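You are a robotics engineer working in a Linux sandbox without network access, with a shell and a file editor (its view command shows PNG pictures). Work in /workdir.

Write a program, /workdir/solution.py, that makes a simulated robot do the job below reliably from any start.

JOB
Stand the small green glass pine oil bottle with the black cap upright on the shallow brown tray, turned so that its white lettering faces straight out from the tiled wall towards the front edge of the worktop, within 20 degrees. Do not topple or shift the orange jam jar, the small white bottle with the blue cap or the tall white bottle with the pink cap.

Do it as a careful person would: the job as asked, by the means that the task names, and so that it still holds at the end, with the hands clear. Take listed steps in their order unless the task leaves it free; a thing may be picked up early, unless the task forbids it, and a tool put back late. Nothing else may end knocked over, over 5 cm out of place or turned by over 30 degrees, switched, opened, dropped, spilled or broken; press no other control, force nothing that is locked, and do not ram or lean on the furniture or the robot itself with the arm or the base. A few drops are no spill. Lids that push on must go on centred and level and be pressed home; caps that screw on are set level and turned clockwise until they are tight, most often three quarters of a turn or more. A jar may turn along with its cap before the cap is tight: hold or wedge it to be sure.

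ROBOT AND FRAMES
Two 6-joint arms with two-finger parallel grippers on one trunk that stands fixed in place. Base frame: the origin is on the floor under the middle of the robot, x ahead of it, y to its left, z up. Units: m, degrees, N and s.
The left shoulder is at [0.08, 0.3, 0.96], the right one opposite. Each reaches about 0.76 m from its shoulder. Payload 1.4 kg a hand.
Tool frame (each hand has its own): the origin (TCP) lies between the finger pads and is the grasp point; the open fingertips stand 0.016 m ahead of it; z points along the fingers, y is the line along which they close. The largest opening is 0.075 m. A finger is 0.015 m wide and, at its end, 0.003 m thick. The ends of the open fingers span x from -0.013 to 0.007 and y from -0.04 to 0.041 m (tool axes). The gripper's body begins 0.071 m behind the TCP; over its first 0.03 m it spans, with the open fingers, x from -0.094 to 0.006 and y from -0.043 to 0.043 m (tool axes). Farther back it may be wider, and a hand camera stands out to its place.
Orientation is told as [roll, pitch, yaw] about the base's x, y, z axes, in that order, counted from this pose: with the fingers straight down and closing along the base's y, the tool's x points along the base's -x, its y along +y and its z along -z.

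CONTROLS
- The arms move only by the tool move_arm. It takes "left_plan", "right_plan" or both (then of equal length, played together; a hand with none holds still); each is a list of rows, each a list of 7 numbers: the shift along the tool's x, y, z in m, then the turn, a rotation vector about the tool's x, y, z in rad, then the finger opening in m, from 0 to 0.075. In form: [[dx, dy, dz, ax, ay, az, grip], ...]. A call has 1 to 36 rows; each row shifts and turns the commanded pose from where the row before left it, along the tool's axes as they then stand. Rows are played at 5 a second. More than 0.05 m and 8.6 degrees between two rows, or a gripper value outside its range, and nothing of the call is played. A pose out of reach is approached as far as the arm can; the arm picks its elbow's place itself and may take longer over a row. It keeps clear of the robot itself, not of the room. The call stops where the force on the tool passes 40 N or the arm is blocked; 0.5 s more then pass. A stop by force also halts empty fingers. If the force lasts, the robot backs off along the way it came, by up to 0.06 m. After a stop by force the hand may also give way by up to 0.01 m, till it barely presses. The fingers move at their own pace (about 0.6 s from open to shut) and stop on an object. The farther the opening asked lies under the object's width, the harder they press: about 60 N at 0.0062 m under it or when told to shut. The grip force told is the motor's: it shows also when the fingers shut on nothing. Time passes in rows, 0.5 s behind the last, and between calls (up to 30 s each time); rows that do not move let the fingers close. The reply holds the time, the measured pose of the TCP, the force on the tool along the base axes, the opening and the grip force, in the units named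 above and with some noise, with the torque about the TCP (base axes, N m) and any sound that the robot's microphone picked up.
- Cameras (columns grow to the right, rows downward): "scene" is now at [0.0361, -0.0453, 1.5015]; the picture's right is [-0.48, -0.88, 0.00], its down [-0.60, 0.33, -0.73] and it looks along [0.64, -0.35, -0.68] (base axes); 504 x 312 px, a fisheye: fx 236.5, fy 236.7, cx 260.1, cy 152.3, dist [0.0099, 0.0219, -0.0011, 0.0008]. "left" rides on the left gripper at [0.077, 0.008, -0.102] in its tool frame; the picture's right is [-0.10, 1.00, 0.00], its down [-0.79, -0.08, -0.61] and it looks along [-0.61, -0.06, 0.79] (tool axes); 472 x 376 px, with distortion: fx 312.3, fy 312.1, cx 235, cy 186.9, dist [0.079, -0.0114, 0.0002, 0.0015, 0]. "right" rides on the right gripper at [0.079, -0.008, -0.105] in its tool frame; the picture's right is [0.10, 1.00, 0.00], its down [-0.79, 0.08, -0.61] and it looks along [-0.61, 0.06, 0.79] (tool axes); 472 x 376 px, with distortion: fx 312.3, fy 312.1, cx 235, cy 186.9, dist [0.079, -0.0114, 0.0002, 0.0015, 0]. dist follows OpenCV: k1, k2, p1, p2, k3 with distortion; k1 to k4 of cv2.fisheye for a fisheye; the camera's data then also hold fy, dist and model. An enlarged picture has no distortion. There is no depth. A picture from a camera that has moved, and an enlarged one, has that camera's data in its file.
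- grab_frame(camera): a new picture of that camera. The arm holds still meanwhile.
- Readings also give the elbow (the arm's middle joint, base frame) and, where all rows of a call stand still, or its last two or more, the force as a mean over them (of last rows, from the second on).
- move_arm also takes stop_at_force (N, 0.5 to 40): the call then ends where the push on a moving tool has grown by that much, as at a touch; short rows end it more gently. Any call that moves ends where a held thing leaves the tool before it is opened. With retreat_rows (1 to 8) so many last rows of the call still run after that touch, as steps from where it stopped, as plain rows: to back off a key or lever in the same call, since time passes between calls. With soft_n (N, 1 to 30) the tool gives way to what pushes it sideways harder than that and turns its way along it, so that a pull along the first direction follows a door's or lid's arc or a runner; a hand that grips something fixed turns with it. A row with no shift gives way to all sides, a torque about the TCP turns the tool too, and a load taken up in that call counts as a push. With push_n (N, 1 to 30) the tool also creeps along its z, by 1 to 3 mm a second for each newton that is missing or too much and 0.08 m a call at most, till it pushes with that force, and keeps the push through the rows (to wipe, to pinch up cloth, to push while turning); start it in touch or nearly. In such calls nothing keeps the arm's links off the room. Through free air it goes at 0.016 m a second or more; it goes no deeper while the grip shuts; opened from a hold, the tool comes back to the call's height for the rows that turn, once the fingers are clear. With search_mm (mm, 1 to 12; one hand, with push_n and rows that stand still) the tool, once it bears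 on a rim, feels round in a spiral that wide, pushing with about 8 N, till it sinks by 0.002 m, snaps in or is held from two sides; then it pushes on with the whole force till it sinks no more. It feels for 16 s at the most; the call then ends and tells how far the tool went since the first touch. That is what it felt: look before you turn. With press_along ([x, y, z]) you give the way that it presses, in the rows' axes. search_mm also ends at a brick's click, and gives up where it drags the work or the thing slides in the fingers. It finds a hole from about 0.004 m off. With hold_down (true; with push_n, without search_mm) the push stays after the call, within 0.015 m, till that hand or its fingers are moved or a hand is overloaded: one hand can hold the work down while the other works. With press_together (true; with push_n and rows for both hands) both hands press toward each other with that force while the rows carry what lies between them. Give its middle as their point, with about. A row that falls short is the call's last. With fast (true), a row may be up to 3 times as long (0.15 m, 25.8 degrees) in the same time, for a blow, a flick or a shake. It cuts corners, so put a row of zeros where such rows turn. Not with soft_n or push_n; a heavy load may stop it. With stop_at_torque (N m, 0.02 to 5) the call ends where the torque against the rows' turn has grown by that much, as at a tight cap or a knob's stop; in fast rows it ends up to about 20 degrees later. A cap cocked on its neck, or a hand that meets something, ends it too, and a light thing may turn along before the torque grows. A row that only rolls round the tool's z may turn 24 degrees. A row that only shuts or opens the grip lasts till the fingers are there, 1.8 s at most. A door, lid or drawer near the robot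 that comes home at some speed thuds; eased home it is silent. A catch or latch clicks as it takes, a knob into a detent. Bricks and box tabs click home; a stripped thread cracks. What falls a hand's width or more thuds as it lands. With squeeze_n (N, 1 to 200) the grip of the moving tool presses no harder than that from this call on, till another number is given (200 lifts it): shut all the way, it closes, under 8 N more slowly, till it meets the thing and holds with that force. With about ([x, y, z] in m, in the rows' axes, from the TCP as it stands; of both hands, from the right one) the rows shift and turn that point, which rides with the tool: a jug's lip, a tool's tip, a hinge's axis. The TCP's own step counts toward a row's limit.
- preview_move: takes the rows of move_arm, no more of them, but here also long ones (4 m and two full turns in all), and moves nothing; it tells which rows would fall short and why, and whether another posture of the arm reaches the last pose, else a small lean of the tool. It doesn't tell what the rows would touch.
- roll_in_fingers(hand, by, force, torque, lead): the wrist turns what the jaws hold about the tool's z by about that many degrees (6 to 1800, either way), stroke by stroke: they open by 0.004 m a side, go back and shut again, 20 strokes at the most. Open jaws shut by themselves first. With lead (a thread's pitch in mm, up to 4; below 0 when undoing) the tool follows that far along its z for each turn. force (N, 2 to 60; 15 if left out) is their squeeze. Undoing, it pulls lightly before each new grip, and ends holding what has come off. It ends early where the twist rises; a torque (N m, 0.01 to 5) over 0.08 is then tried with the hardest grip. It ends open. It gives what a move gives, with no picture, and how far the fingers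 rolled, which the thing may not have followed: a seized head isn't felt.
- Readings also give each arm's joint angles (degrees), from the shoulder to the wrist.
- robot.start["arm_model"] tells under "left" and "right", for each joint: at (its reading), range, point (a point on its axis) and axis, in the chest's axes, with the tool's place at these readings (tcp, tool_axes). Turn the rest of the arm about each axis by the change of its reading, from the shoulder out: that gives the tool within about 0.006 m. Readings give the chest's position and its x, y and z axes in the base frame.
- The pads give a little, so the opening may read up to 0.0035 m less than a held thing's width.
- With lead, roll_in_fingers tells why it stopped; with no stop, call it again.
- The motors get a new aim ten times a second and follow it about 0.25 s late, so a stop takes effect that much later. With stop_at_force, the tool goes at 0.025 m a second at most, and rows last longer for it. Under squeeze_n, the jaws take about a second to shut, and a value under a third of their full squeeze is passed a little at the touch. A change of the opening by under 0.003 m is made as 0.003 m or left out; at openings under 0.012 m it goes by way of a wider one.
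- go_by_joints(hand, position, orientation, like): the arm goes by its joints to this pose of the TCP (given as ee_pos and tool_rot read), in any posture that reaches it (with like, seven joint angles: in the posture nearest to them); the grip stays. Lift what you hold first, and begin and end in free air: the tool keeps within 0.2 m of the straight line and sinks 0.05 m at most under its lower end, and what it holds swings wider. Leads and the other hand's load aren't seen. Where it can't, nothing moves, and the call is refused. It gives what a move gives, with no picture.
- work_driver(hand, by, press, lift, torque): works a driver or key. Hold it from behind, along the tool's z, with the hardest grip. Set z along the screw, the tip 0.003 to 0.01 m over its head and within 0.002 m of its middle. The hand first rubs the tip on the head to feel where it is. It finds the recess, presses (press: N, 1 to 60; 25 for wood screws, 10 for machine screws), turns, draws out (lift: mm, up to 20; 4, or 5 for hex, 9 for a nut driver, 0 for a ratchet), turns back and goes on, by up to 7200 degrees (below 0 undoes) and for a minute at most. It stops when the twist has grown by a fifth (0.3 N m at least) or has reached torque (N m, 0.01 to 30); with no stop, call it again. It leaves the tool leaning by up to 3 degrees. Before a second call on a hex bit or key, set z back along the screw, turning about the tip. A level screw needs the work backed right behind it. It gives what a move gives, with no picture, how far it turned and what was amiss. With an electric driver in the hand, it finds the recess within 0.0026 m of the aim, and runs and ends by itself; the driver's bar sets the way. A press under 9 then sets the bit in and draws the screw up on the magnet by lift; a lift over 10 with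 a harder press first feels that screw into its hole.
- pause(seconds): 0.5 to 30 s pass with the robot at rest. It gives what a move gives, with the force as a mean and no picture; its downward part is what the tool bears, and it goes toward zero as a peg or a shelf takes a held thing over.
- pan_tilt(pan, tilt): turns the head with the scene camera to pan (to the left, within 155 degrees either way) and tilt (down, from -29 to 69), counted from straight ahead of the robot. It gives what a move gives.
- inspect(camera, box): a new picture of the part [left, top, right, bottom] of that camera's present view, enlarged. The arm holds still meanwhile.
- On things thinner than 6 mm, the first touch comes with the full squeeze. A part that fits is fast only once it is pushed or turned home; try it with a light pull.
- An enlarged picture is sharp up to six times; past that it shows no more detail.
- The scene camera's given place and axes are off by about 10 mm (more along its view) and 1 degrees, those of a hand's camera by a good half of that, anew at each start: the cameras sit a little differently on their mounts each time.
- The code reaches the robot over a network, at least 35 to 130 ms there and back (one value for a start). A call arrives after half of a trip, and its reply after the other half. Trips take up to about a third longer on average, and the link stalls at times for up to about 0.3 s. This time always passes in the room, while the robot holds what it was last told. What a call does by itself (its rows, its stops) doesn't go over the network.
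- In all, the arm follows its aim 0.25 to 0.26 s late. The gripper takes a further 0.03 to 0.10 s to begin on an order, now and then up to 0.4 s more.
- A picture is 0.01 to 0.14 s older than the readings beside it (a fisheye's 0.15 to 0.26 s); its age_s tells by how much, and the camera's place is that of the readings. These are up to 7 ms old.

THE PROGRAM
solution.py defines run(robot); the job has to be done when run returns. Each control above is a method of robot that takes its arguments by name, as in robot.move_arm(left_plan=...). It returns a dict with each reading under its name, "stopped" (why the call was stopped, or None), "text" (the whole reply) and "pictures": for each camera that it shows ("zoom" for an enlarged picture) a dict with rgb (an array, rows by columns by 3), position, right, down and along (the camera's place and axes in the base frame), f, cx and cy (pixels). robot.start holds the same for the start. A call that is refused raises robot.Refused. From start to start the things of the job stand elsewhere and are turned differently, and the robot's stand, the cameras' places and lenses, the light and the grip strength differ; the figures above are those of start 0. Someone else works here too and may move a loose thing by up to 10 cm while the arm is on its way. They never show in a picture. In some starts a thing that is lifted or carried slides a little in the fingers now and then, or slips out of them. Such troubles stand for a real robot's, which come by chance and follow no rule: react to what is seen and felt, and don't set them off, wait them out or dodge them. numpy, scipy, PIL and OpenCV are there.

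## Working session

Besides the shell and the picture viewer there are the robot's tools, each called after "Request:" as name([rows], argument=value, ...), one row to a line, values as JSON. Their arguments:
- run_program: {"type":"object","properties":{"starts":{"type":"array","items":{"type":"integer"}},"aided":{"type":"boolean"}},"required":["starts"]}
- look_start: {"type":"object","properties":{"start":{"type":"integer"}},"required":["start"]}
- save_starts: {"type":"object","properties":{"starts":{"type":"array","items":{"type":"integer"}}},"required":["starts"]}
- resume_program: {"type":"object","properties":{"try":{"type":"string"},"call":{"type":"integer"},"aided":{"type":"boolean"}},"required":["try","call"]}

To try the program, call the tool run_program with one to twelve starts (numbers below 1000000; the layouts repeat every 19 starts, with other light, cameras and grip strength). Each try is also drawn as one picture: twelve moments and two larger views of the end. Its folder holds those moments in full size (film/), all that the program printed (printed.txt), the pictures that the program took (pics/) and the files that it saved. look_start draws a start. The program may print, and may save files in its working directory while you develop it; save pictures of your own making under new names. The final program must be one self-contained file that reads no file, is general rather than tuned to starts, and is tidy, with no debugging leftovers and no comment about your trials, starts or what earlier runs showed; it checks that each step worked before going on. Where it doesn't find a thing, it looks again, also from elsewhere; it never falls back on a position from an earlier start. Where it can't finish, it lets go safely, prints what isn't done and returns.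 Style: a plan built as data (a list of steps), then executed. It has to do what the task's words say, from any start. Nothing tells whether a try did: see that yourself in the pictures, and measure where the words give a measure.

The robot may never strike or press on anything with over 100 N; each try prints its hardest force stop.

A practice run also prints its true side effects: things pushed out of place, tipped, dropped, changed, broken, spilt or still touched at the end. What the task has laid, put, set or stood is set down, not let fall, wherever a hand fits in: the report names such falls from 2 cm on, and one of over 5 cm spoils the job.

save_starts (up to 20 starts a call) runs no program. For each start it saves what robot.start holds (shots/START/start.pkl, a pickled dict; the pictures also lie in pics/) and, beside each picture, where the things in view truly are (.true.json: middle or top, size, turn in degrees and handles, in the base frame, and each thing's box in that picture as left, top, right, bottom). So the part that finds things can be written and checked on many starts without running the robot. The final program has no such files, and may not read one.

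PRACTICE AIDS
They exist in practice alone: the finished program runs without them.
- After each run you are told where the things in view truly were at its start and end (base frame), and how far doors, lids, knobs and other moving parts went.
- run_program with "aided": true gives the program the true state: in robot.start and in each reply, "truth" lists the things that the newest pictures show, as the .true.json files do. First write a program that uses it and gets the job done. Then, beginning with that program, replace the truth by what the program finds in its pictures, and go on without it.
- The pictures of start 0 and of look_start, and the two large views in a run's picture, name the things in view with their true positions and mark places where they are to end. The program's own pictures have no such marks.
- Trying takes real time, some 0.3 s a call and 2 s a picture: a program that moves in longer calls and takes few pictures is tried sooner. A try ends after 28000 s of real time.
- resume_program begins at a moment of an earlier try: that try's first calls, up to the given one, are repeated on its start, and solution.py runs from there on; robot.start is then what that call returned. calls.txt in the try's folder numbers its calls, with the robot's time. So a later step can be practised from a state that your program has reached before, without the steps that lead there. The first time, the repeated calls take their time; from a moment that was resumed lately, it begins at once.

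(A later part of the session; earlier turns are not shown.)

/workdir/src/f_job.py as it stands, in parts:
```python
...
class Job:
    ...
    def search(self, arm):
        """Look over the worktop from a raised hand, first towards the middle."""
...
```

View /workdir/runs/030_start120/film.png

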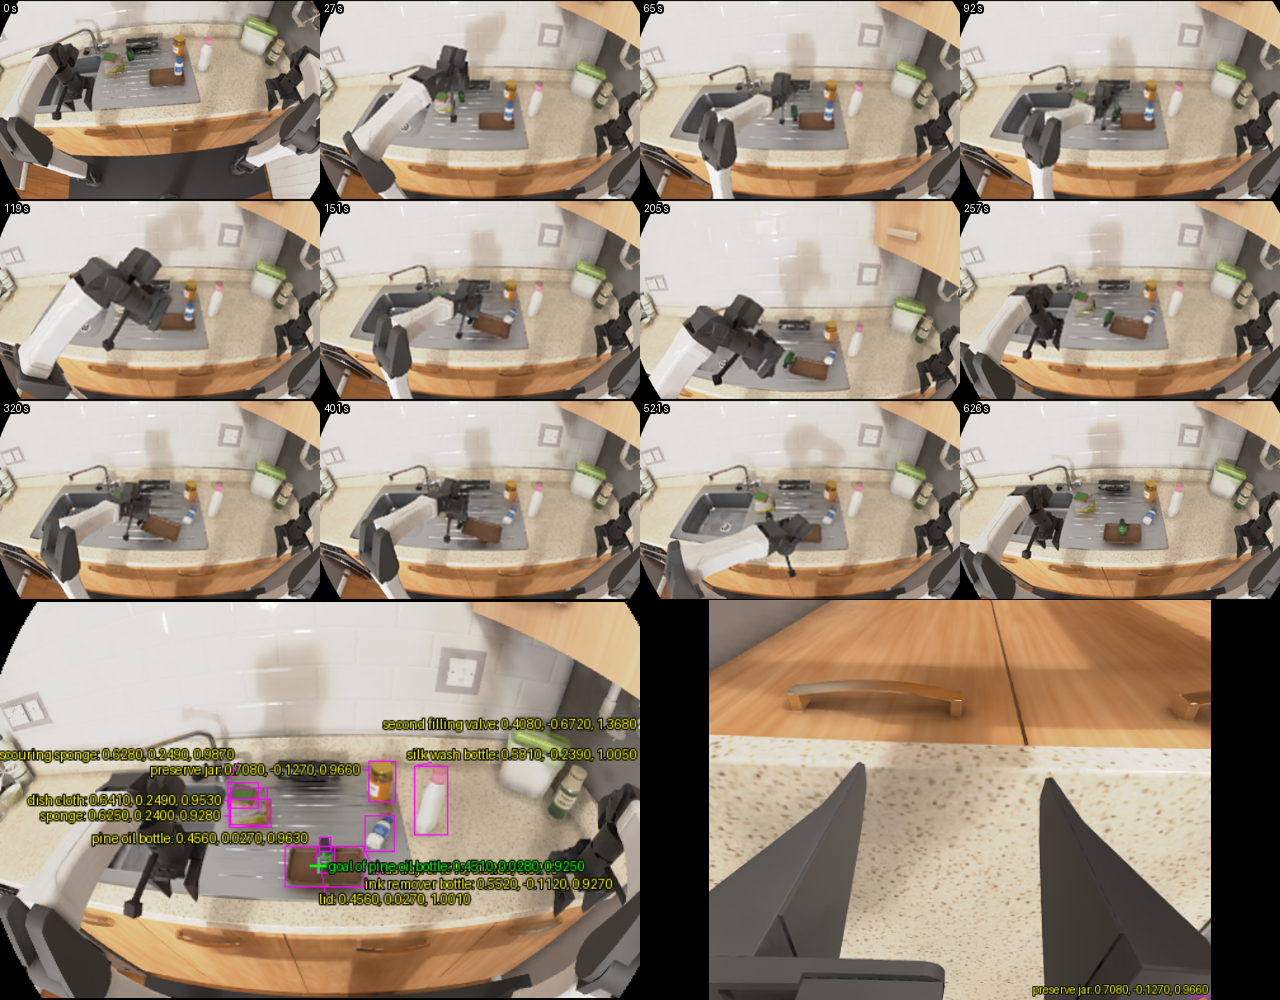

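```bash
cd /workdir && sed -n '45,92p' runs/030_start120/log.txt | cut -c1-235; python sh2.py 030_start120:14,15,18,23,24,25
```

```text
   pic10 fit ([657, 129, 949], 'axis', [-0.0, 0.0, 1.0], 'dir', -128.6, 0.59, 0.68) 1.8 
   held tcp [-1, 1, 48] turn [0.0, -0.1, -0.2] foot 33 w 0.0353
== see that nothing has moved () #27
   pic12 tray fit [517, -57, 916]
   neighbour 44 [715, -147]
   neighbour 218 [538, -115]
   neighbour 337 [583, -255]
   neighbour 98 False
== carry the bottle over the tray and turn it () #30
   #31 t57.4 mv [647, 113, 996] err [-1, -1, -1] [0.0, -0.2, -0.2] sag [-0.1, -0.8, -0.5, -1.2, 0.1, 0.0] w 0.0353  q [19, 39, 69, 14, 107, 11] aim [658, 135, 1008] read [654, 137, 988] F [4.4, -1.2, -1.6]
   pic13 fit ([642, 113, 948], 'axis', [-0.0, 0.0, 1.0], 'dir', -132.0, 0.57, 0.68) 0.6 
   held tcp [-2, 1, 48] turn [0.0, -0.1, -0.2] foot 33 w 0.0353
   #33 t59.9 mv [637, 99, 999] err [1, -1, 2] [-0.2, -0.3, 0.2] sag [-0.2, -0.9, -0.1, -1.3, -0.1, -0.2] w 0.0353  q [20, 37, 71, 13, 105, 11] aim [646, 121, 1008] read [644, 123, 991] F [7.5, -1.1, -1.1]
   pic14 fit ([633, 98, 951], 'axis', [-0.0, 0.01, 1.0], 'dir', -134.9, 0.58, 0.76) 1.3 
   held tcp [-1, 1, 48] turn [0.0, -0.1, -0.2] foot 36 w 0.0353
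   #35 t62.3 mv [622, 87, 995] err [-1, 2, -1] [0.0, 0.2, -0.0] sag [-0.0, -0.7, -0.6, -1.1, 0.1, -0.1] w 0.0353  q [21, 34, 76, 11, 103, 9] aim [632, 107, 1006] read [629, 111, 987] F [5.9, -2.4, -1.0]
   pic15 fit ([617, 87, 948], 'axis', [0.0, 0.0, 1.0], 'dir', -136.3, 0.57, 0.75) 0.5 
   held tcp [-1, 1, 48] turn [0.0, -0.1, -0.2] foot 32 w 0.0353
   !! stopped in row 5 (left hand): the held thing left the tool; the commanded pose is now the measured one []
   #37 t65.3 mv [615, 70, 1001] err [3, -2, 5] [-0.1, -1.2, -0.2] sag [0.0, 0.0, 0.0, 0.0, 0.0, 0.0] w 0.0156  q [23, 33, 78, 9, 102, 8] aim [622, 94, 993] read [622, 94, 993] F [1.1, 1.1, -2.2]
   TROUBLE the left arm was stopped: stopped in row 5 (left hand): the held thing left the tool; the commanded pose is now the measured one
== recover () #37
   #38 t67.0 mv [615, 70, 997] err [0, 1, 0] [-0.1, -0.2, 0.0] sag [0.1, 0.2, -0.4, 0.4, 0.0, -0.0] w 0.0  q [23, 33, 79, 7, 102, 8] aim [622, 94, 984] read [622, 94, 989] F [2.5, 0.0, 1.5]
   #39 t68.6 mv [615, 71, 995] err [0, 0, 1] [-0.1, -0.2, 0.0] sag [0.1, 0.3, -0.5, 0.6, 0.0, -0.0] w 0.0  q [23, 33, 80, 6, 102, 8] aim [622, 94, 980] read [622, 94, 986] F [1.1, -0.9, 1.1]
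   #40 t70.3 mv [615, 71, 992] err [0, 0, 1] [0.1, 0.1, -0.0] sag [0.1, 0.4, -0.3, 0.2, 0.1, 0.0] w 0.0  q [23, 33, 81, 6, 102, 8] aim [622, 94, 976] read [622, 95, 983] F [-2.7, 1.3, -0.1]
   #41 t72.0 mv [614, 71, 989] err [-1, 0, 2] [0.0, 0.1, -0.0] sag [0.1, 0.5, -0.1, -0.2, 0.1, 0.0] w 0.0  q [23, 33, 81, 6, 102, 8] aim [622, 94, 972] read [621, 95, 981] F [-0.2, -0.4, 1.0]
   #42 t73.6 mv [615, 70, 986] err [1, -1, 0] [0.1, 0.1, -0.0] sag [0.1, 0.3, 0.4, -0.6, 0.0, 0.0] w 0.0  q [23, 33, 81, 5, 102, 8] aim [622, 94, 968] read [622, 94, 977] F [0.1, 0.8, 2.3]
   #43 t75.2 mv [614, 70, 981] err [0, 0, -1] [0.0, 0.1, -0.0] sag [0.0, 0.3, 0.3, -0.6, 0.0, -0.0] w 0.0  q [23, 34, 82, 4, 102, 8] aim [622, 94, 963] read [622, 94, 972] F [0.3, 0.0, 1.9]
   #44 t76.9 mv [614, 71, 975] err [0, 0, -1] [0.0, -0.0, 0.1] sag [0.1, 0.3, 0.1, -0.3, -0.0, -0.0] w 0.0  q [23, 34, 83, 3, 102, 8] aim [622, 94, 959] read [622, 95, 967] F [-0.2, 0.0, 1.5]
   #45 t78.6 mv [614, 71, 972] err [0, 0, 1] [-0.1, -0.1, 0.0] sag [0.1, 0.3, 0.0, -0.2, -0.0, -0.0] w 0.0  q [23, 34, 83, 2, 102, 8] aim [622, 94, 955] read [622, 95, 963] F [0.3, 0.3, 2.2]
   #46 t80.2 mv [614, 71, 967] err [-1, 0, -1] [0.0, 0.0, -0.1] sag [0.1, 0.4, -0.4, 0.1, 0.1, 0.0] w 0.0  q [23, 34, 84, 1, 102, 8] aim [622, 94, 951] read [621, 95, 958] F [-0.2, 0.9, 2.2]
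   #47 t81.9 mv [613, 71, 963] err [0, 0, 0] [0.1, 0.1, 0.1] sag [0.0, 0.4, -0.4, -0.1, -0.1, -0.0] w 0.0  q [23, 34, 85, 1, 102, 8] aim [622, 94, 946] read [621, 95, 954] F [0.6, -0.3, 2.1]
   #48 t83.5 mv [614, 71, 959] err [0, 0, 1] [-0.1, -0.1, 0.0] sag [0.1, 0.4, -0.3, -0.0, -0.0, -0.0] w 0.0  q [23, 35, 85, 0, 102, 8] aim [622, 94, 942] read [621, 95, 951] F [0.0, -0.4, 3.0]
   #49 t85.2 mv [613, 71, 955] err [0, 0, 0] [0.0, 0.0, -0.1] sag [0.0, 0.5, -0.4, 0.1, 0.0, -0.0] w 0.0  q [23, 35, 86, -1, 102, 8] aim [622, 94, 938] read [621, 95, 946] F [0.1, 0.2, 1.9]
   #50 t86.9 mv [614, 71, 950] err [1, 0, -1] [-0.0, -0.1, 0.1] sag [0.0, 0.3, -0.4, 0.3, -0.1, -0.0] w 0.0  q [23, 35, 86, -2, 102, 8] aim [622, 94, 934] read [622, 95, 942] F [2.4, -0.2, 3.2]
   #51 t88.5 mv [614, 71, 950] err [0, 0, 4] [-0.0, -0.0, -0.0] sag [0.0, 0.6, 0.1, -0.5, -0.1, -0.0] w 0.0  q [23, 35, 86, -2, 102, 8] aim [622, 94, 930] read [622, 94, 942] F [2.6, -0.7, 5.5]
   #52 t90.2 mv [614, 71, 950] err [0, 0, 4] [0.0, 0.0, 0.0] sag [0.0, 0.9, 0.6, -1.2, -0.1, -0.0] w 0.0  q [23, 35, 86, -2, 102, 8] aim [622, 94, 926] read [622, 95, 942] F [3.3, -0.2, 6.9]
   #54 t94.5 mv [557, 78, 977] err [2, 0, -10] [0.0, 0.2, -0.3] sag [0.2, -0.2, -0.2, 0.4, 0.4, 0.2] w 0.0583  q [25, 22, 101, -3, 104, 9] aim [560, 101, 970] read [564, 101, 968] F [4.2, -1.6, -0.7]
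   #55 t97.3 mv [554, 80, 1146] err [-3, 2, 0] [0.2, 0.3, 0.0] sag [0.2, 0.3, -0.7, 0.1, 0.3, 0.2] w 0.0583  q [25, 21, 63, 36, 104, 9] aim [560, 99, 1134] read [559, 102, 1136] F [-5.2, 2.2, -2.6]
   #56 t101.8 mv [309, 292, 1096] err [6, 5, -50] [0.7, -19.5, -1.2] sag [0.5, 0.6, -0.5, 0.1, 0.1, 0.6] w 0.0583  q [-1, -8, 86, 82, 91, -2] aim [310, 307, 1088] read [310, 307, 1088] F [1.8, -1.4, 2.6]
   #57 t104.1 mv [304, 287, 1024] err [1, 0, -14] [0.2, -2.6, -0.4] sag [0.3, -0.3, -0.3, -0.1, -0.0, 0.6] w 0.0583  q [0, 2, 93, 82, 91, -1] aim [306, 299, 1017] read [306, 303, 1019] F [-0.6, 1.0, 0.6]
== survey () #57
   pic17 tray fit [517, -60, 916]
   pic18 fit None 0.1 
   pic18 fit ([599, 39, 915], 'axis', [-0.96, 0.28, -0.0], 'dir', -15.6, 0.71, 0.0) 0.1 
   tray [517, -60, 916] 90.2 facing 180.0 {'jam ': [713, -146], 'blue': [537, -117], 'pink': [582, -254], 'pile': [626, 235]} bottle [581, 38, 935] ['the bottle is not upright', 'the bottle is not on the tray', 'the bottle is not facin
== choose a hand () #61
   choice 39.9 left tilt 45.0 head -16.0 40.0 goal [498, 70, 916] [0.0, 0.0, 1.0] 40.0 elbow 83.7 2.0
```

View /workdir/my/z.png

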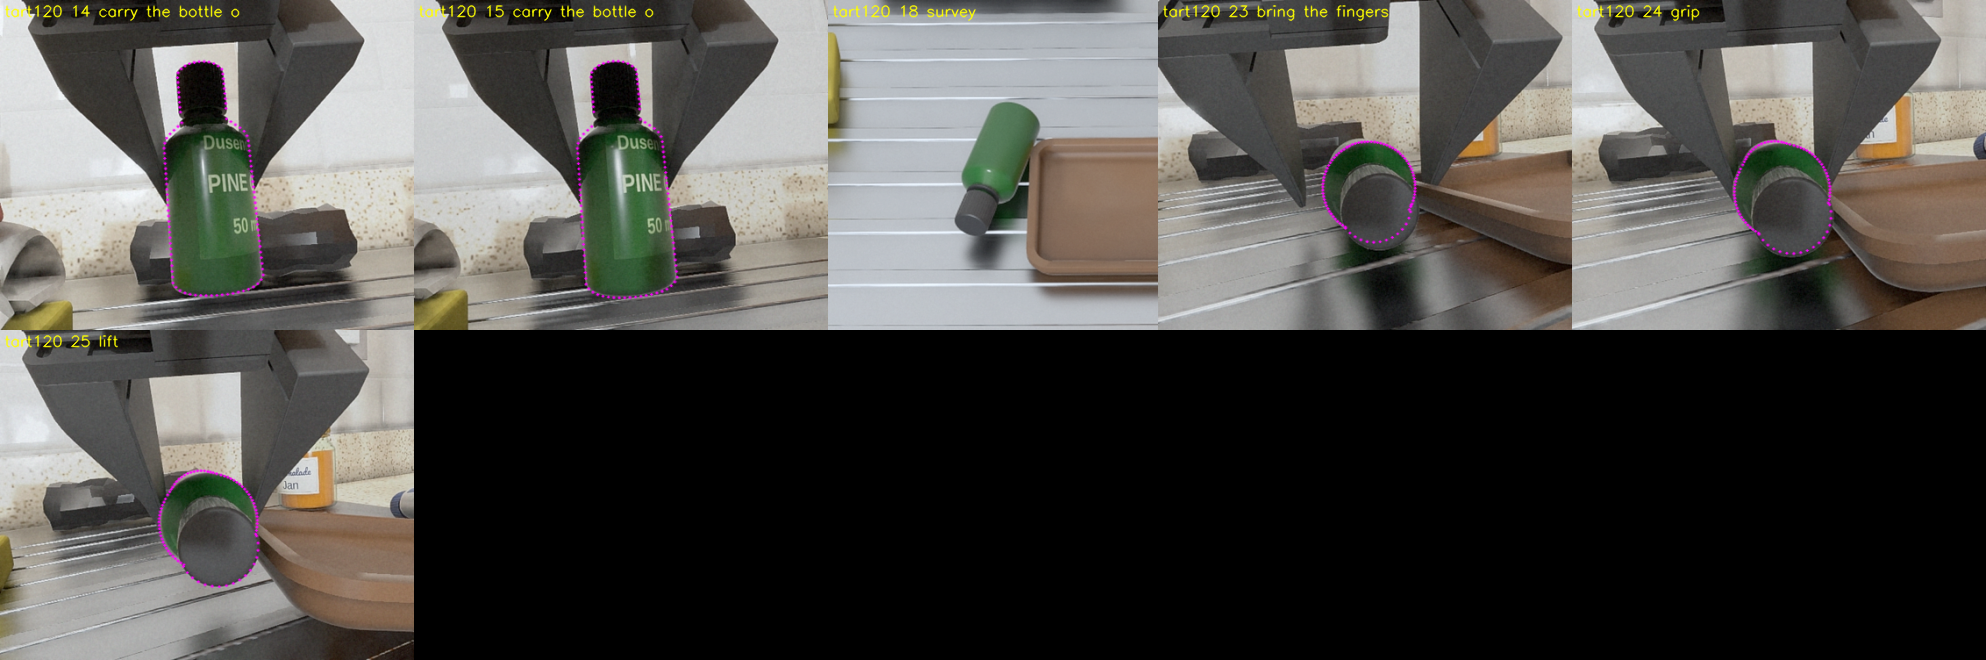

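```bash
cd /workdir && cat > t28.py <<'E'
import re,glob
for d in sorted(glob.glob('runs/0*_start*')):
    try: L=open(d+'/log.txt').read().split('\n')
    except: continue
    if d[5:8]=='026': continue
    step='';held='';level=None;prev=''
    for i,l in enumerate(L):
        if l.startswith('=='): step=l[3:9]
        m=re.search(r'^   tray \[\d+, -?\d+, (\d+)\]',l)
        if m: level=int(m[1])
        if 'held tcp' in l: held=re.search(r'tcp (\[.*?\])',l)[1]+re.search(r' foot \S+',l)[0] if 'foot' in l else ''
        if 'left the tool' in l and '!!' in l:
            n=L[i+1]; m=re.search(r'mv (\[.*?\]).* w (\S+)',n); p=re.search(r'mv (\[.*?\])',prev)
            w2=[re.search(r' w (\S+)',x)[1] for x in L[i+2:i+6] if ' mv ' in x][:1]
            b=re.search(r'B .*?tilt \d+',n)
            nxt=[x for x in L[i:] if x.startswith('   tray [')][:1]
            print(d[5:],step,re.search(r'row \d+',l)[0],held,p and p[1],'->',m and (m[1],'h',eval(m[1])[2]-level,'w',m[2]),w2,b and b[0], nxt and ('TOPPLED' if 'not upright' in nxt[0] else 'stands'))
        if ' mv ' in l: prev=l
E
python t28.py
```

```text
015_start23 carry  row 7 [3, 0, 37] foot 29 [606, 107, 1001] -> ('[582, 76, 1015]', 'h', 80, 'w', '0.021') ['0.021'] B [608, 77, 959] yaw -50.0 tilt 0 stands
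017_start3 lift ( row 7 [5, 0, 46] foot 0 [687, 146, 967] -> ('[669, 146, 993]', 'h', 75, 'w', '0.0201') ['0.0201'] B [661, 153, 959] yaw -37.0 tilt 1 stands
018_start103 recove row 5 [2, 1, 63] foot 12 [661, 152, 998] -> ('[666, 152, 1000]', 'h', 72, 'w', '0.0192') ['0.0585'] None stands
018_start106 lift ( row 7 [4, 0, 51] foot 1 [681, 151, 982] -> ('[662, 153, 1015]', 'h', 82, 'w', '0.0212') ['0.0206'] None stands
019_start3 carry  row 8 [2, 1, 37] foot 33 [643, 111, 989] -> ('[617, 77, 1000]', 'h', 81, 'w', '0.0077') ['0.0573'] B [551, 117, 932] yaw -97.0 tilt 90 []
025_start13 lift ( row 6 [-3, 2, 41] foot 0 [651, 148, 971] -> ('[656, 150, 999]', 'h', 84, 'w', '0.0209') [] B [667, 149, 959] yaw -36.0 tilt 0 []
025_start16 lift ( row 8 [0, 0, 39] foot -3 [489, 154, 937] -> ('[476, 141, 974]', 'h', 72, 'w', '0.0196') ['0.0196'] B [470, 134, 959] yaw 13.0 tilt 0 stands
030_start120 carry  row 5 [-1, 1, 48] foot 32 [622, 87, 995] -> ('[615, 70, 1001]', 'h', 85, 'w', '0.0156') ['0.0'] None TOPPLED
```

```bash
cd /workdir && cat > t29.py <<'E'
import re,glob,sys,numpy as np
for pre in sys.argv[1:]:
  for d in sorted(glob.glob(f'runs/{pre}_start*')):
    step='';out=[];b=None
    for l in open(d+'/log.txt'):
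        if l.startswith('=='):
            if out and step=='carry ': break
            step=l[3:9]
        m=re.search(r'B (\[.*?\]) yaw \S+ tilt (\d+)',l)
        if m: b=eval(m[1])
        m=re.search(r'foot (-?\d+)',l)
        if m and b and step in('carry ','lift ('): out.append(f"{b[2]-959}/{m[1]}")
    print(d[5:],' '.join(out))
E
python t29.py 027 026 025
```

```text
027_start0 33/34 33/34 38/39 32/32 36/36 34/35 35/35 34/33 32/28 36/31 36/30 35/30 39/32 36/30
027_start2 28/29 32/32 31/31 30/30 28/29 33/34 30/31 30/31 31/28 31/28 30/27 30/28 34/31 37/34
027_start4 31/33 32/33 32/33 34/35 30/31 32/34 31/33 32/34 32/33 34/31 32/30 30/28 30/28
027_start5 32/34 31/32 32/34 32/34 32/34 32/34 32/34 32/34 33/32 31/30 31/29 31/30 32/30 34/31
027_start6 35/36 31/32 36/36 34/35 34/35 34/35 33/34 33/34 34/32 35/32 32/29 32/30 33/31 35/33
027_start8 31/33 34/35 32/33 33/34 32/34 32/33 32/33 31/32 33/34 34/36 31/29 33/31 32/31
026_start0 36/37 32/34 39/40 34/35 36/37 36/37 36/37 0/43
026_start2 31/33 31/32 32/34 32/33 30/31 35/36 31/32 33/35 33/30 13/9
026_start4 30/31 31/32
026_start5 25/29 29/32 27/30 29/32 0/36
026_start6 33/34 32/32 35/36 35/35 31/32 35/37 31/32 33/35 33/30 32/30 4/37
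026_start8 37/39 37/39 38/39 34/36 38/39 35/36 35/37 33/34 0/45
025_start13 
025_start15 31/33 66/68 5/32 10/35 7/31 8/30 9/29 10/28 10/26 12/27 12/25 13/24 12/22 12/21 14/21 11/18 15/20 16/21 16/20 20/24 16/19 20/23 18/22 21/26 21/20 25/32 21/21
025_start16 33/35 71/73 6/30 6/31 8/32 8/29 9/28 9/25 12/26 13/25 13/23 13/19 16/21 18/23 15/16 22/22 22/21 21/18 25/23 22/17 26/22 27/22 27/23 26/23 30/26 30/27 33/39
025_start6 35/37 70/71 7/37 6/33 12/38 10/33 9/31 11/31 11/29 12/28 14/29 11/26 12/25 12/23 15/24 16/23 17/23 17/23 19/25 17/23 22/29 17/25 22/31
```

```bash
cd /workdir && ls && cat mk.sh && wc -l src/*.py && cat src/a_geometry.py
```

```text
base.py
brief.py
dev_footer.py
dist.py
ed.py
kin.py
lib.py
mk.sh
my
pics
rep.py
runs
sh2.py
shots
show.py
solution.py
src
start0
t1.py
t10.py
t11.py
t12.py
t13.py
t14.py
t15.py
t16.py
t17.py
t18.py
t19.py
t2.py
t20.py
t21.py
t22.py
t23.py
t24.py
t25.py
t26.py
t27.py
t28.py
t29.py
t3.py
t4.py
t5.py
t6.py
t7.py
t8.py
t9.py
tab.py
v2.py
vis.py
x_exp.py
x_hide.py
x_moved.py
x_slip.py
x_stop.py
x_topple.py
#!/bin/sh
cd /workdir; cat src/*.py > lib.py; if [ "$1" = clean ]; then cp lib.py solution.py; else cat lib.py dev_footer.py $2 > solution.py; fi; python -c "import ast;ast.parse(open('solution.py').read())"; wc -l lib.py
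  121 src/a_geometry.py
   55 src/b_things.py
  284 src/c_vision.py
  198 src/d_robot.py
  169 src/e_planner.py
  379 src/f_job.py
 1206 total
"""Stand the pine oil bottle upright on the tray with its lettering facing out from the wall.

The head camera finds the tray, the bottle and their neighbours. The hand camera then ties the
arm's readings to what the head saw, steers the grasp and watches the bottle while it is carried.
PLAN is run in rounds, each after a fresh look, till that look shows the job done; a bottle that has
slipped is set down and taken anew, and one that has fallen over is first stood up where it lies.

Poses are 4 x 4 matrices in the base frame; a bottle's origin is its foot, z its axis and x points
through the middle of its lettering.
"""
from typing import Callable, NamedTuple

import cv2
import numpy as np
from numpy.linalg import LinAlgError, cholesky, inv, norm
from scipy.linalg import block_diag
from scipy.spatial.transform import Rotation

UP = np.array([0.0, 0.0, 1.0])
DEGREE = np.pi / 180


class Trouble(Exception):
    """A step has not worked; the job starts over from a safe state."""


# ---------------------------------------------------------------- geometry

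def unit(vector):
    return vector / norm(vector, axis=-1, keepdims=True)


def ramp(value, low, high):
    return np.clip((value - low) / (high - low), 0, 1)


def wrap(angle):
    return (angle + np.pi) % (2 * np.pi) - np.pi


def grid(*axes):
    return np.stack(np.meshgrid(*axes, indexing="ij"), -1).reshape(-1, len(axes))


def spin(vector):
    vector = np.asarray(vector, float)
    return Rotation.from_rotvec(vector.reshape(-1, 3)).as_matrix().reshape(vector.shape + (3,))


def unspin(turn):
    return Rotation.from_matrix(turn.reshape(-1, 3, 3)).as_rotvec().reshape(turn.shape[:-1])


def yawed(angle):
    return spin(np.multiply.outer(angle, UP))


def bearing(vector):
    return np.arctan2(vector[..., 1], vector[..., 0])


def frame(place=(0, 0, 0), turn=np.eye(3)):
    pose = np.zeros(np.broadcast_shapes(np.shape(place)[:-1], turn.shape[:-2]) + (4, 4))
    pose[..., :3, :3], pose[..., :3, 3], pose[..., 3, 3] = turn, place, 1
    return pose


def place_of(pose):
    return pose[..., :3, 3]


def turn_of(pose):
    return pose[..., :3, :3]


def apply(pose, points):
    return points @ np.swapaxes(turn_of(pose), -1, -2) + place_of(pose)[..., None, :]


def difference(goal, pose):
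    """Shift and rotation vector, in base axes, that take pose to goal."""
    turn = turn_of(goal) @ np.swapaxes(turn_of(pose), -1, -2)
    return np.concatenate([place_of(goal) - place_of(pose), unspin(turn)], -1)


def moved(pose, change):
    return frame(place_of(pose) + change[..., :3], spin(change[..., 3:]) @ turn_of(pose))


def raised(pose, by):
    return frame(by * UP) @ pose


def aligned(pose, axis):
    """The pose turned the shortest way, about its origin, till its z lies along an axis."""
    normal = np.cross(pose[:3, 2], axis)
    angle = np.arctan2(norm(normal), pose[:3, 2] @ axis)
    return frame(place_of(pose), spin(normal * angle / (norm(normal) + 1e-12)) @ turn_of(pose))


def stands(pose):
    return pose[..., 2, 2] > 0.7


def pointing(heading, tilt):
    """Tool axes for fingers that lean from straight down towards a heading and close level."""
    return yawed(heading) @ spin([0, -tilt, 0]) @ np.diag([-1.0, 1.0, -1.0])


def drawn_back(tool, back, up):
    """The tool pose moved level against its heading, and up."""
    return frame(place_of(tool) - back * unit(tool[..., :3, 2] * [1, 1, 0]) + up * UP, turn_of(tool))


def rings(*profile, core=(0, 0)):
    """Points on a solid given by (height, radius) pairs, round a rectangle with these half sides."""
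    angles = (np.arange(48) + 0.5) * np.pi / 24
    ring = np.c_[np.cos(angles), np.sin(angles)]
    return np.vstack([np.c_[radius * ring + np.sign(ring) * core, np.full(48, height)] for height, radius in profile])
```

```bash
cd /workdir && ls src && cat src/b_*.py src/c_*.py
```

```text
a_geometry.py
b_things.py
c_vision.py
d_robot.py
e_planner.py
f_job.py
# ---------------------------------------------------------------- what the things look like

def greenness(rgb):
    r, g, b = np.moveaxis(rgb, -1, 0)
    return ramp(np.minimum(g - 0.75 * r - 0.25 * b, g - b) / (g + 10), 0.04, 0.2)


def darkness(rgb):
    return ramp(rgb.max(-1), 140, 70)


def glassiness(rgb):
    return np.maximum(greenness(rgb), 0.7 * darkness(rgb))


def brownness(rgb):
    r, g, b = np.moveaxis(rgb, -1, 0) + 3
    return ramp((r - b) / r, 0.12, 0.3) * ramp((r - g) / r, 0.08, 0.18) * ramp((r - b) / r, 0.8, 0.68)


def tinted(rgb, hue, width, saturation):
    hsv = cv2.cvtColor(rgb / np.float32(255), cv2.COLOR_RGB2HSV)
    off = abs((hsv[..., 0] - hue + 180) % 360 - 180)
    return ramp(off, 1.6 * width, width) * ramp(hsv[..., 1], 0.65 * saturation, saturation)


class Neighbour(NamedTuple):
    marks: tuple     # coloured discs: hue, its width, least saturation, height, radius
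    bulk: tuple      # upright cylinders that hold it: radius, height
    care: float      # how much it matters not to touch it


RADIUS = 0.0185
BOTTLE = (  # convex parts: points, colour, number of outline points
    (rings((0.0, 0.0165), (0.002, RADIUS), (0.059, RADIUS), (0.062, 0.0172), (0.0695, 0.009)), glassiness, 90),
    (rings((0.069, 0.0105), (0.075, 0.0105)), darkness, 0),
    (rings((0.0745, 0.0104), (0.0915, 0.0104), (0.093, 0.0089)), darkness, 36))
WORDS = (  # the lettering: lower and upper height, left and right end in degrees
    (0.0528, 0.0577, -51, 51),
    (0.0362, 0.0436, -50, 7), (0.0362, 0.0436, 14, 50),
    (0.0207, 0.0263, -25, -3), (0.0207, 0.0263, 3, 25))
STANDING = yawed([-70 * DEGREE])   # hidden lettering is taken to face so; the bottle is then turned on till it shows
LYING = yawed(np.arange(0, 360, 15) * DEGREE) @ spin([0, np.pi / 2, 0])
TRAY = ((rings((0.0005, 0.012), (0.009, 0.016), (0.013, 0.016), (0.014, 0.015), core=(0.072, 0.0368)), brownness, 160),)
TRAY_OUTSIDE, TRAY_INSIDE = np.array([0.088, 0.053]), np.array([0.079, 0.044])
TRAY_FLOOR, TRAY_RIM = 0.004, 0.014
NEIGHBOURS = {
    "jam jar": Neighbour(((44, 6, 0.45, 0.098, 0.030), (30, 6, 0.5, 0.045, 0.030)), ((0.037, 0.106),), 40),
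    "blue-capped bottle": Neighbour(((218, 15, 0.4, 0.086, 0.012), (218, 15, 0.4, 0.036, 0.015)),
                                    ((0.023, 0.105),), 40),
    "pink-capped bottle": Neighbour(((337, 16, 0.22, 0.172, 0.017),), ((0.036, 0.19),), 40),
    "pile of sponges": Neighbour(((98, 9, 0.3, 0.079, 0.025),), ((0.064, 0.06), (0.043, 0.095)), 12),
}


# ---------------------------------------------------------------- finding things in a picture

LEGIBLE = 0.5
TRIALS = np.vstack([np.zeros(6), np.random.default_rng(0).standard_normal((12000, 6))])


class Fit(NamedTuple):
    pose: np.ndarray
    quality: float           # share of the outline that lies on edges
    certainty: np.ndarray    # inverse covariance of the pose's shift and turn
    lettering: float = 0.0   # how well the words match

    @property
    def likeness(self):
        return self.quality + self.lettering / 4


def camera_pose(picture):
    axes = np.transpose([picture["right"], picture["down"], picture["along"]])
    return frame(picture["position"], spin(unspin(axes)))


class View:
    """An undistorted picture, freed of its colour cast, with the pose that it was taken from."""

    def __init__(self, picture, pose):
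        self.eye, self.axes = place_of(pose), turn_of(pose)
        self.f, self.centre = picture["f"], np.array([picture["cx"], picture["cy"]])
        rgb = cv2.GaussianBlur(picture["rgb"].astype(np.float32), (0, 0), 0.8)
        pixels = rgb[::4, ::4].reshape(-1, 3)
        top = pixels.max(1)
        grey = pixels[(top > 70) & (top < 250) & (pixels.min(1) > 0.68 * top)]
        self.rgb = rgb / np.float32(np.median(grey / grey.mean(1, keepdims=True), 0) if len(grey) > 100 else 1)

    def project(self, points):
        local = (points - self.eye) @ self.axes
        return self.centre + self.f * local[..., :2] / np.maximum(local[..., 2:], 1e-3)

    def ray(self, pixels):
        flat = (pixels - self.centre) / self.f
        return unit(np.concatenate([flat, np.ones_like(flat[..., :1])], -1) @ self.axes.T)

    def middle(self):
        """A point that shows in the middle of the picture."""
        return self.eye + self.ray(np.array(self.rgb.shape[1::-1]) / 2)

    def on_level(self, point, level):
        """Where the line of sight through a point meets a level."""
        sight = point - self.eye
        return self.eye + sight * (level - self.eye[2]) / sight[2]

    def shows(self, pixels):
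        return ((pixels > 2) & (pixels < np.array(self.rgb.shape[1::-1]) - 3)).all(-1)

    def sample(self, image, pixels):
        return cv2.remap(image, pixels.astype(np.float32), None, cv2.INTER_LINEAR, borderMode=cv2.BORDER_REPLICATE)

    def plan(self, image, cells, level):
        """A one-channel image of this view, laid out on a square of level cells."""
        pixels = self.project(np.dstack([cells, np.full(cells.shape[:2], level)]))
        return self.sample(image, pixels) * self.shows(pixels)


def square(size, pitch):
    steps = pitch * np.arange(-round(size / pitch), round(size / pitch) + 1)
    return grid(steps, steps).reshape(len(steps), len(steps), 2)


def patch_match(plan, distance, border):
    """Mean of a plan inside a shape (distance below zero) less its mean in a border round it."""
    inner, ring = distance < 0, (distance > 0.3 * border) & (distance < border)
    return cv2.filter2D(plan, -1, inner / inner.sum() - ring / ring.sum(), borderType=cv2.BORDER_CONSTANT)


def distinct(view, poses, scores, apart):
    """The poses by falling score, without those that lie near the line of sight to a better one."""
    kept = []
    for index in np.argsort(scores)[::-1]:
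        sight = place_of(poses[index]) - view.eye
        if all(norm(np.cross(sight, unit(place_of(other) - view.eye))) > apart for other in kept):
            kept.append(poses[index])
    return kept


def guess_trays(view, levels):
    """Rough poses of dull brown patches of the tray's shape on these levels, the likeliest first."""
    red, blue = view.rgb[..., 0] + 1, view.rgb[..., 2]
    brown = brownness(view.rgb) * ramp(blue / red, 0.42, 0.52) * ramp(red / np.percentile(red, 70), 0.95, 0.75)
    turns, scores, poses = yawed(np.arange(0, 180, 10) * DEGREE), [], []
    shapes = [(abs(square(0.12, 0.005) @ turn[:2, :2]) - TRAY_OUTSIDE).max(2) for turn in turns]
    for level in levels:
        cells = view.on_level(view.middle(), level)[:2] + square(0.5, 0.005)
        plan = view.plan(brown, cells, level + TRAY_RIM)
        matches = np.array([patch_match(plan, shape, 0.02) for shape in shapes])
        match = matches.max(0)
        peaks = (match > 0.25) & (match == cv2.dilate(match, np.ones((21, 21))))
        scores += list(match[peaks])
        poses += list(frame(np.c_[cells[peaks], np.full(peaks.sum(), level)], turns[matches.argmax(0)[peaks]]))
    return distinct(view, poses, scores, 0.1)


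def find_neighbour(view, neighbour, around):
    """Where a neighbour stands on the level of a point near it, or None."""
    cells, match = around[:2] + square(0.45, 0.003), 0
    for *colour, height, radius in neighbour.marks:
        plan = view.plan(tinted(view.rgb, *colour), cells, around[2] + height)
        match = match + patch_match(plan, norm(square(0.045, 0.003), axis=2) - radius, 0.012) / len(neighbour.marks)
    if match.max() < 0.4:
        return None
    good = cells[match > 0.85 * match.max()]
    farthest = good[norm(good - view.eye[:2], axis=1).argmax()]   # labels and mirror images seem nearer
    return good[norm(good - farthest, axis=1) < 0.06].mean(0)


def wall_normal(view):
    """Bearing that points out of the wall, from the level edges that run across the robot's front."""
    grey = view.rgb.mean(2)
    dx, dy = cv2.Scharr(grey, -1, 1, 0), cv2.Scharr(grey, -1, 0, 1)
    across = [cv2.GaussianBlur(x, (0, 0), 4) for x in (dx * dx - dy * dy, 2 * dx * dy, dx * dx + dy * dy)]
    straight = np.hypot(across[0], across[1]) > 0.85 * across[2] + 500
    angle, pixels = np.arctan2(across[1], across[0])[straight] / 2, np.argwhere(straight)[:, ::-1]
    planes = np.cross(view.ray(pixels), view.ray(pixels + np.c_[-np.sin(angle), np.cos(angle)]))
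    normals = np.arctan(planes[:, 1] / planes[:, 0])
    tried = np.arange(-40, 40, 0.5) * DEGREE
    return np.pi + tried[np.exp(-((normals - tried[:, None]) / (2 * DEGREE)) ** 2).sum(1).argmax()]


def guess_bottles(view, near, scales, turns):
    """Rough poses of green bodies with a dark cap, at about the distance of a point, the likeliest first."""
    green = greenness(view.rgb)
    deep = green * ramp(view.rgb[..., 1] - 1.15 * view.rgb[..., 0], -10, 10)
    layers = cv2.GaussianBlur(np.dstack([green, deep, darkness(view.rgb) * (1 - green)]), (0, 0), 1.5)
    spots = np.argwhere(cv2.blur(deep, (5, 5)) > 0.5)[:, ::-1]
    if not len(spots):
        return []
    rays = view.ray(spots[::len(spots) // 1000 + 1])
    body = np.linspace(-0.026, 0.026, 5)
    probes = ((grid(body, (-0.015, -0.006, 0.006, 0.015)), 1, 0.625), (grid(body, (-0.022, 0.022)), 0, -0.5),
              (grid((0.032,), (-0.011, 0.011)), 0, 0.125), (grid((0.048, 0.056), (-0.006, 0.006)), 2, 0.25))
    scores, poses = [], []
    for turn in turns:
        axis = turn[:, 2]
        side = unit(np.cross(rays, axis))
        for scale in scales:
            middles, score = view.eye + scale * norm(near - view.eye) * rays, 0
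            for marks, layer, weight in probes:
                pixels = view.project(middles[:, None] + marks[:, :1] * axis + marks[:, 1:] * side[:, None])
                score = score + weight * (view.sample(layers, pixels)[..., layer] * view.shows(pixels)).mean(1)
            scores.append(score)
            poses.append(frame(middles - 0.03 * axis, turn))
    scores, poses = np.array(scores), np.array(poses)
    best = scores.argmax(0)[scores.max(0) > 0.4], np.flatnonzero(scores.max(0) > 0.4)
    return distinct(view, poses[best], scores[best], 0.05)


def outline(view, parts, pose):
    """For each part: points on its outline that no other part covers, their normals in the picture, its colour."""
    solids = [apply(pose, points) for points, _, _ in parts]
    shadows = [view.project(points).astype(np.float32) for points in solids]
    hulls = [cv2.convexHull(pixels, returnPoints=False).ravel() for pixels in shadows]
    for k, (_, colour, count) in enumerate(parts):
        if not count:
            continue
        hull = np.r_[hulls[k], hulls[k][0]]
        sides = np.diff(shadows[k][hull], axis=0)
        length = np.r_[0, np.cumsum(norm(sides, axis=1))]
        at = (np.arange(count) + 0.5) * length[-1] / count
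        rim = np.transpose([np.interp(at, length, values) for values in solids[k][hull].T])
        normals = unit(sides[np.searchsorted(length, at) - 1, ::-1] * [1, -1])
        others = [shadows[j][hulls[j]] for j in range(len(parts)) if j != k]
        free = [all(cv2.pointPolygonTest(other, tuple(pixel), False) < 0 for other in others)
                for pixel in view.project(rim) + 2 * normals]
        if any(free):
            yield rim[free], normals[free], colour


def edge_table(view, pixels, normals, colour, reach):
    """For each step along each normal: how well an edge with the colour inside it fits there, and its exact offset."""
    steps = np.arange(-reach, reach + 1)
    lines = pixels[:, None] + np.arange(-reach - 7, reach + 8)[:, None] * normals[:, None]
    tangents = normals[:, None, ::-1] * [1, -1]
    rgb = np.mean([view.sample(view.rgb, lines + aside * tangents) for aside in (-1.5, 0, 1.5)], 0)

    def shifted(values, by):
        return values[:, 7 + by:7 + by + len(steps)]

    tint = colour(rgb)
    inside, outside = (np.mean([shifted(tint, by) for by in span], 0) for span in (range(-7, -1), range(2, 8)))
    before, slope, after = (norm(shifted(rgb, by + 1) - shifted(rgb, by - 1), axis=2) for by in (-1, 0, 1))
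    contrast = slope / (slope + 6 + 0.15 * shifted(rgb, 0).mean(2))
    mirrored = ramp(normals @ unit(view.axes[2, :2]), -0.3, -0.7)[:, None]   # the steel mirrors things below them
    score = (slope >= np.maximum(before, after)) * contrast * inside * (1 - 0.6 * np.maximum(outside, mirrored))
    fine = np.clip(0.5 * (after - before) / np.maximum(2 * slope - before - after, 1e-3), -0.5, 0.5)
    return np.minimum(2 * score, 1) * view.shows(pixels)[:, None], steps + fine


def fit_outline(view, parts, start, slack, reaches=(32, 24, 16, 10, 6, 4, 4)):
    """Move a pose till its outline lies on edges. slack: its likely shift in its own axes and turn in the base's."""
    axes = block_diag(turn_of(start), np.eye(3))
    stiffness, change = axes / np.square(slack) @ axes.T, np.zeros(6)
    for reach in reaches:
        pose = moved(start, change)
        found = [(rim, normals, *edge_table(view, view.project(rim), normals, colour, reach))
                 for rim, normals, colour in outline(view, parts, pose)]
        rim, normals, score, offsets = (np.concatenate(column) for column in zip(*found))
        pull = 1e5 * ((view.project(rim + 1e-5 * np.eye(3)[:, None]) - view.project(rim)) * normals).sum(2).T
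        jacobian = np.c_[pull, np.cross(rim - place_of(pose), pull)]
        each, steps, blur = np.arange(len(rim)), np.arange(-reach, reach + 1), max(reach / 8, 1.2)

        votes = (score[:, None] * np.exp(-0.5 * ((steps[:, None] - steps) / blur) ** 2)).max(2)
        trials = TRIALS @ cholesky(inv(jacobian.T @ jacobian / len(rim) / (reach / 4) ** 2 + stiffness)).T
        hits = np.clip(np.rint(trials @ jacobian.T), -reach, reach).astype(int) + reach
        strain = 0.5 * ((change + trials) @ stiffness * (change + trials)).sum(1)
        step = trials[(votes[each, hits].sum(1) - strain).argmax()]

        for _ in range(4):
            nearness = score * np.exp(-0.5 * ((offsets - (jacobian @ step)[:, None]) / blur) ** 2)
            weighted = jacobian.T * nearness.max(1) / (2 * blur) ** 2
            certainty = weighted @ jacobian
            step = inv(certainty + stiffness) @ (weighted @ offsets[each, nearness.argmax(1)] - stiffness @ change)
        change = change + step
    return Fit(moved(start, change), nearness.max(1).mean(), certainty)


def read_lettering(view, pose, reach):
    """Match the words all round the bottle and up to reach along it. Gives the score and the pose that they imply."""
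    pitch, lowest, rows = 0.0005, 0.016, 90
    slides, angles = round(reach / pitch), np.arange(-180, 180, 2) * DEGREE
    normals = np.c_[np.cos(angles), np.sin(angles)] @ pose[:3, :2].T
    heights = lowest + pitch * np.arange(-slides, rows + slides)
    points = place_of(pose) + RADIUS * normals + heights[:, None, None] * pose[:3, 2]
    pixels = view.project(points)
    facing = np.float32(ramp((normals * unit(view.eye - points)).sum(2), 0.3, 0.6) * view.shows(pixels))
    shade = np.log(view.sample(view.rgb, pixels) @ np.float32([0.5, 0.2, 0.3]) + 12)
    ink = cv2.GaussianBlur(np.minimum(cv2.morphologyEx(shade, cv2.MORPH_TOPHAT, np.ones((21, 1))), 0.5), (0, 0), 1.5)
    words = np.zeros((rows, 71), np.float32)
    for low, high, left, right in WORDS:
        band = words[round((low - lowest) / pitch):round((high - lowest) / pitch)]
        band[:, round(35 + left / 2):round(36 + right / 2)] = 1
    words, blank = cv2.GaussianBlur(words, (0, 0), 1), np.ones_like(words)

    def total(image, mask):
        return cv2.matchTemplate(np.pad(image * facing, ((0, 0), (35, 35)), "wrap"), mask, cv2.TM_CCORR)

    area, all_ink, all_words = total(1, blank) + 1, total(ink, blank), total(1, words)
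    scatter = (total(ink ** 2, blank) - all_ink ** 2 / area + 4) * (total(1, words ** 2) - all_words ** 2 / area + 60)
    score = (total(ink, words) - all_ink * all_words / area) / np.sqrt(scatter)
    row, column = np.unravel_index(score.argmax(), score.shape)
    return score.max(), pose @ frame((row - slides) * pitch * UP, yawed(angles[column]))


def fit_bottle(view, starts, shift, lean, swing=0.0):
    """The best fit of outline and lettering from these rough poses, or None if none looks like the bottle."""
    fits, turn = [], (lean, lean, lean + swing)
    for start in starts:
        fit = fit_outline(view, BOTTLE, start, (shift, shift, shift, *turn))
        score, pose = read_lettering(view, fit.pose, 0.025)
        if score > LEGIBLE:
            fit = fit_outline(view, BOTTLE, pose, (shift, shift, 5e-4, *turn), (16, 10, 6, 4, 4))
            score, pose = read_lettering(view, fit.pose, 0.002)
        if score > LEGIBLE:
            fit = fit._replace(pose=frame(place_of(fit.pose), turn_of(pose)), lettering=score)
        if fit.likeness > 0.42:
            fits.append(fit)
    return max(fits, key=lambda fit: fit.likeness, default=None)


def locate_camera(view, tips):
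    """Where a hand camera truly is, judged by the two dark fingertips at known points, or None if they don't show."""
    sights = []
    for left, top in np.rint(view.project(tips) - 40).astype(int):
        patch = view.rgb[top:top + 80, left:left + 80].mean(2)
        dark, light = np.percentile(patch, [5, 70])
        labels = cv2.connectedComponents(np.uint8(patch < 0.45 * dark + 0.55 * light))[1]
        finger = np.argwhere(labels == np.bincount(labels[-1], minlength=2)[1:].argmax() + 1)[:, ::-1]
        if light < 1.7 * dark or not 200 < len(finger) < 2600 or finger[:, 1].min() < 3:
            return None
        end = finger[finger[:, 1] <= finger[:, 1].min() + 3]
        ray = view.ray(np.array([left + end[:, 0].mean(), top + end[:, 1].min() - 0.5]))
        sights.append(np.eye(3) - np.outer(ray, ray))
    eye = inv(sum(sights)) @ sum(sight @ tip for sight, tip in zip(sights, tips))
    return eye if norm(sights[0] @ (eye - tips[0])) < 0.0015 and norm(eye - view.eye) < 0.022 else None
```

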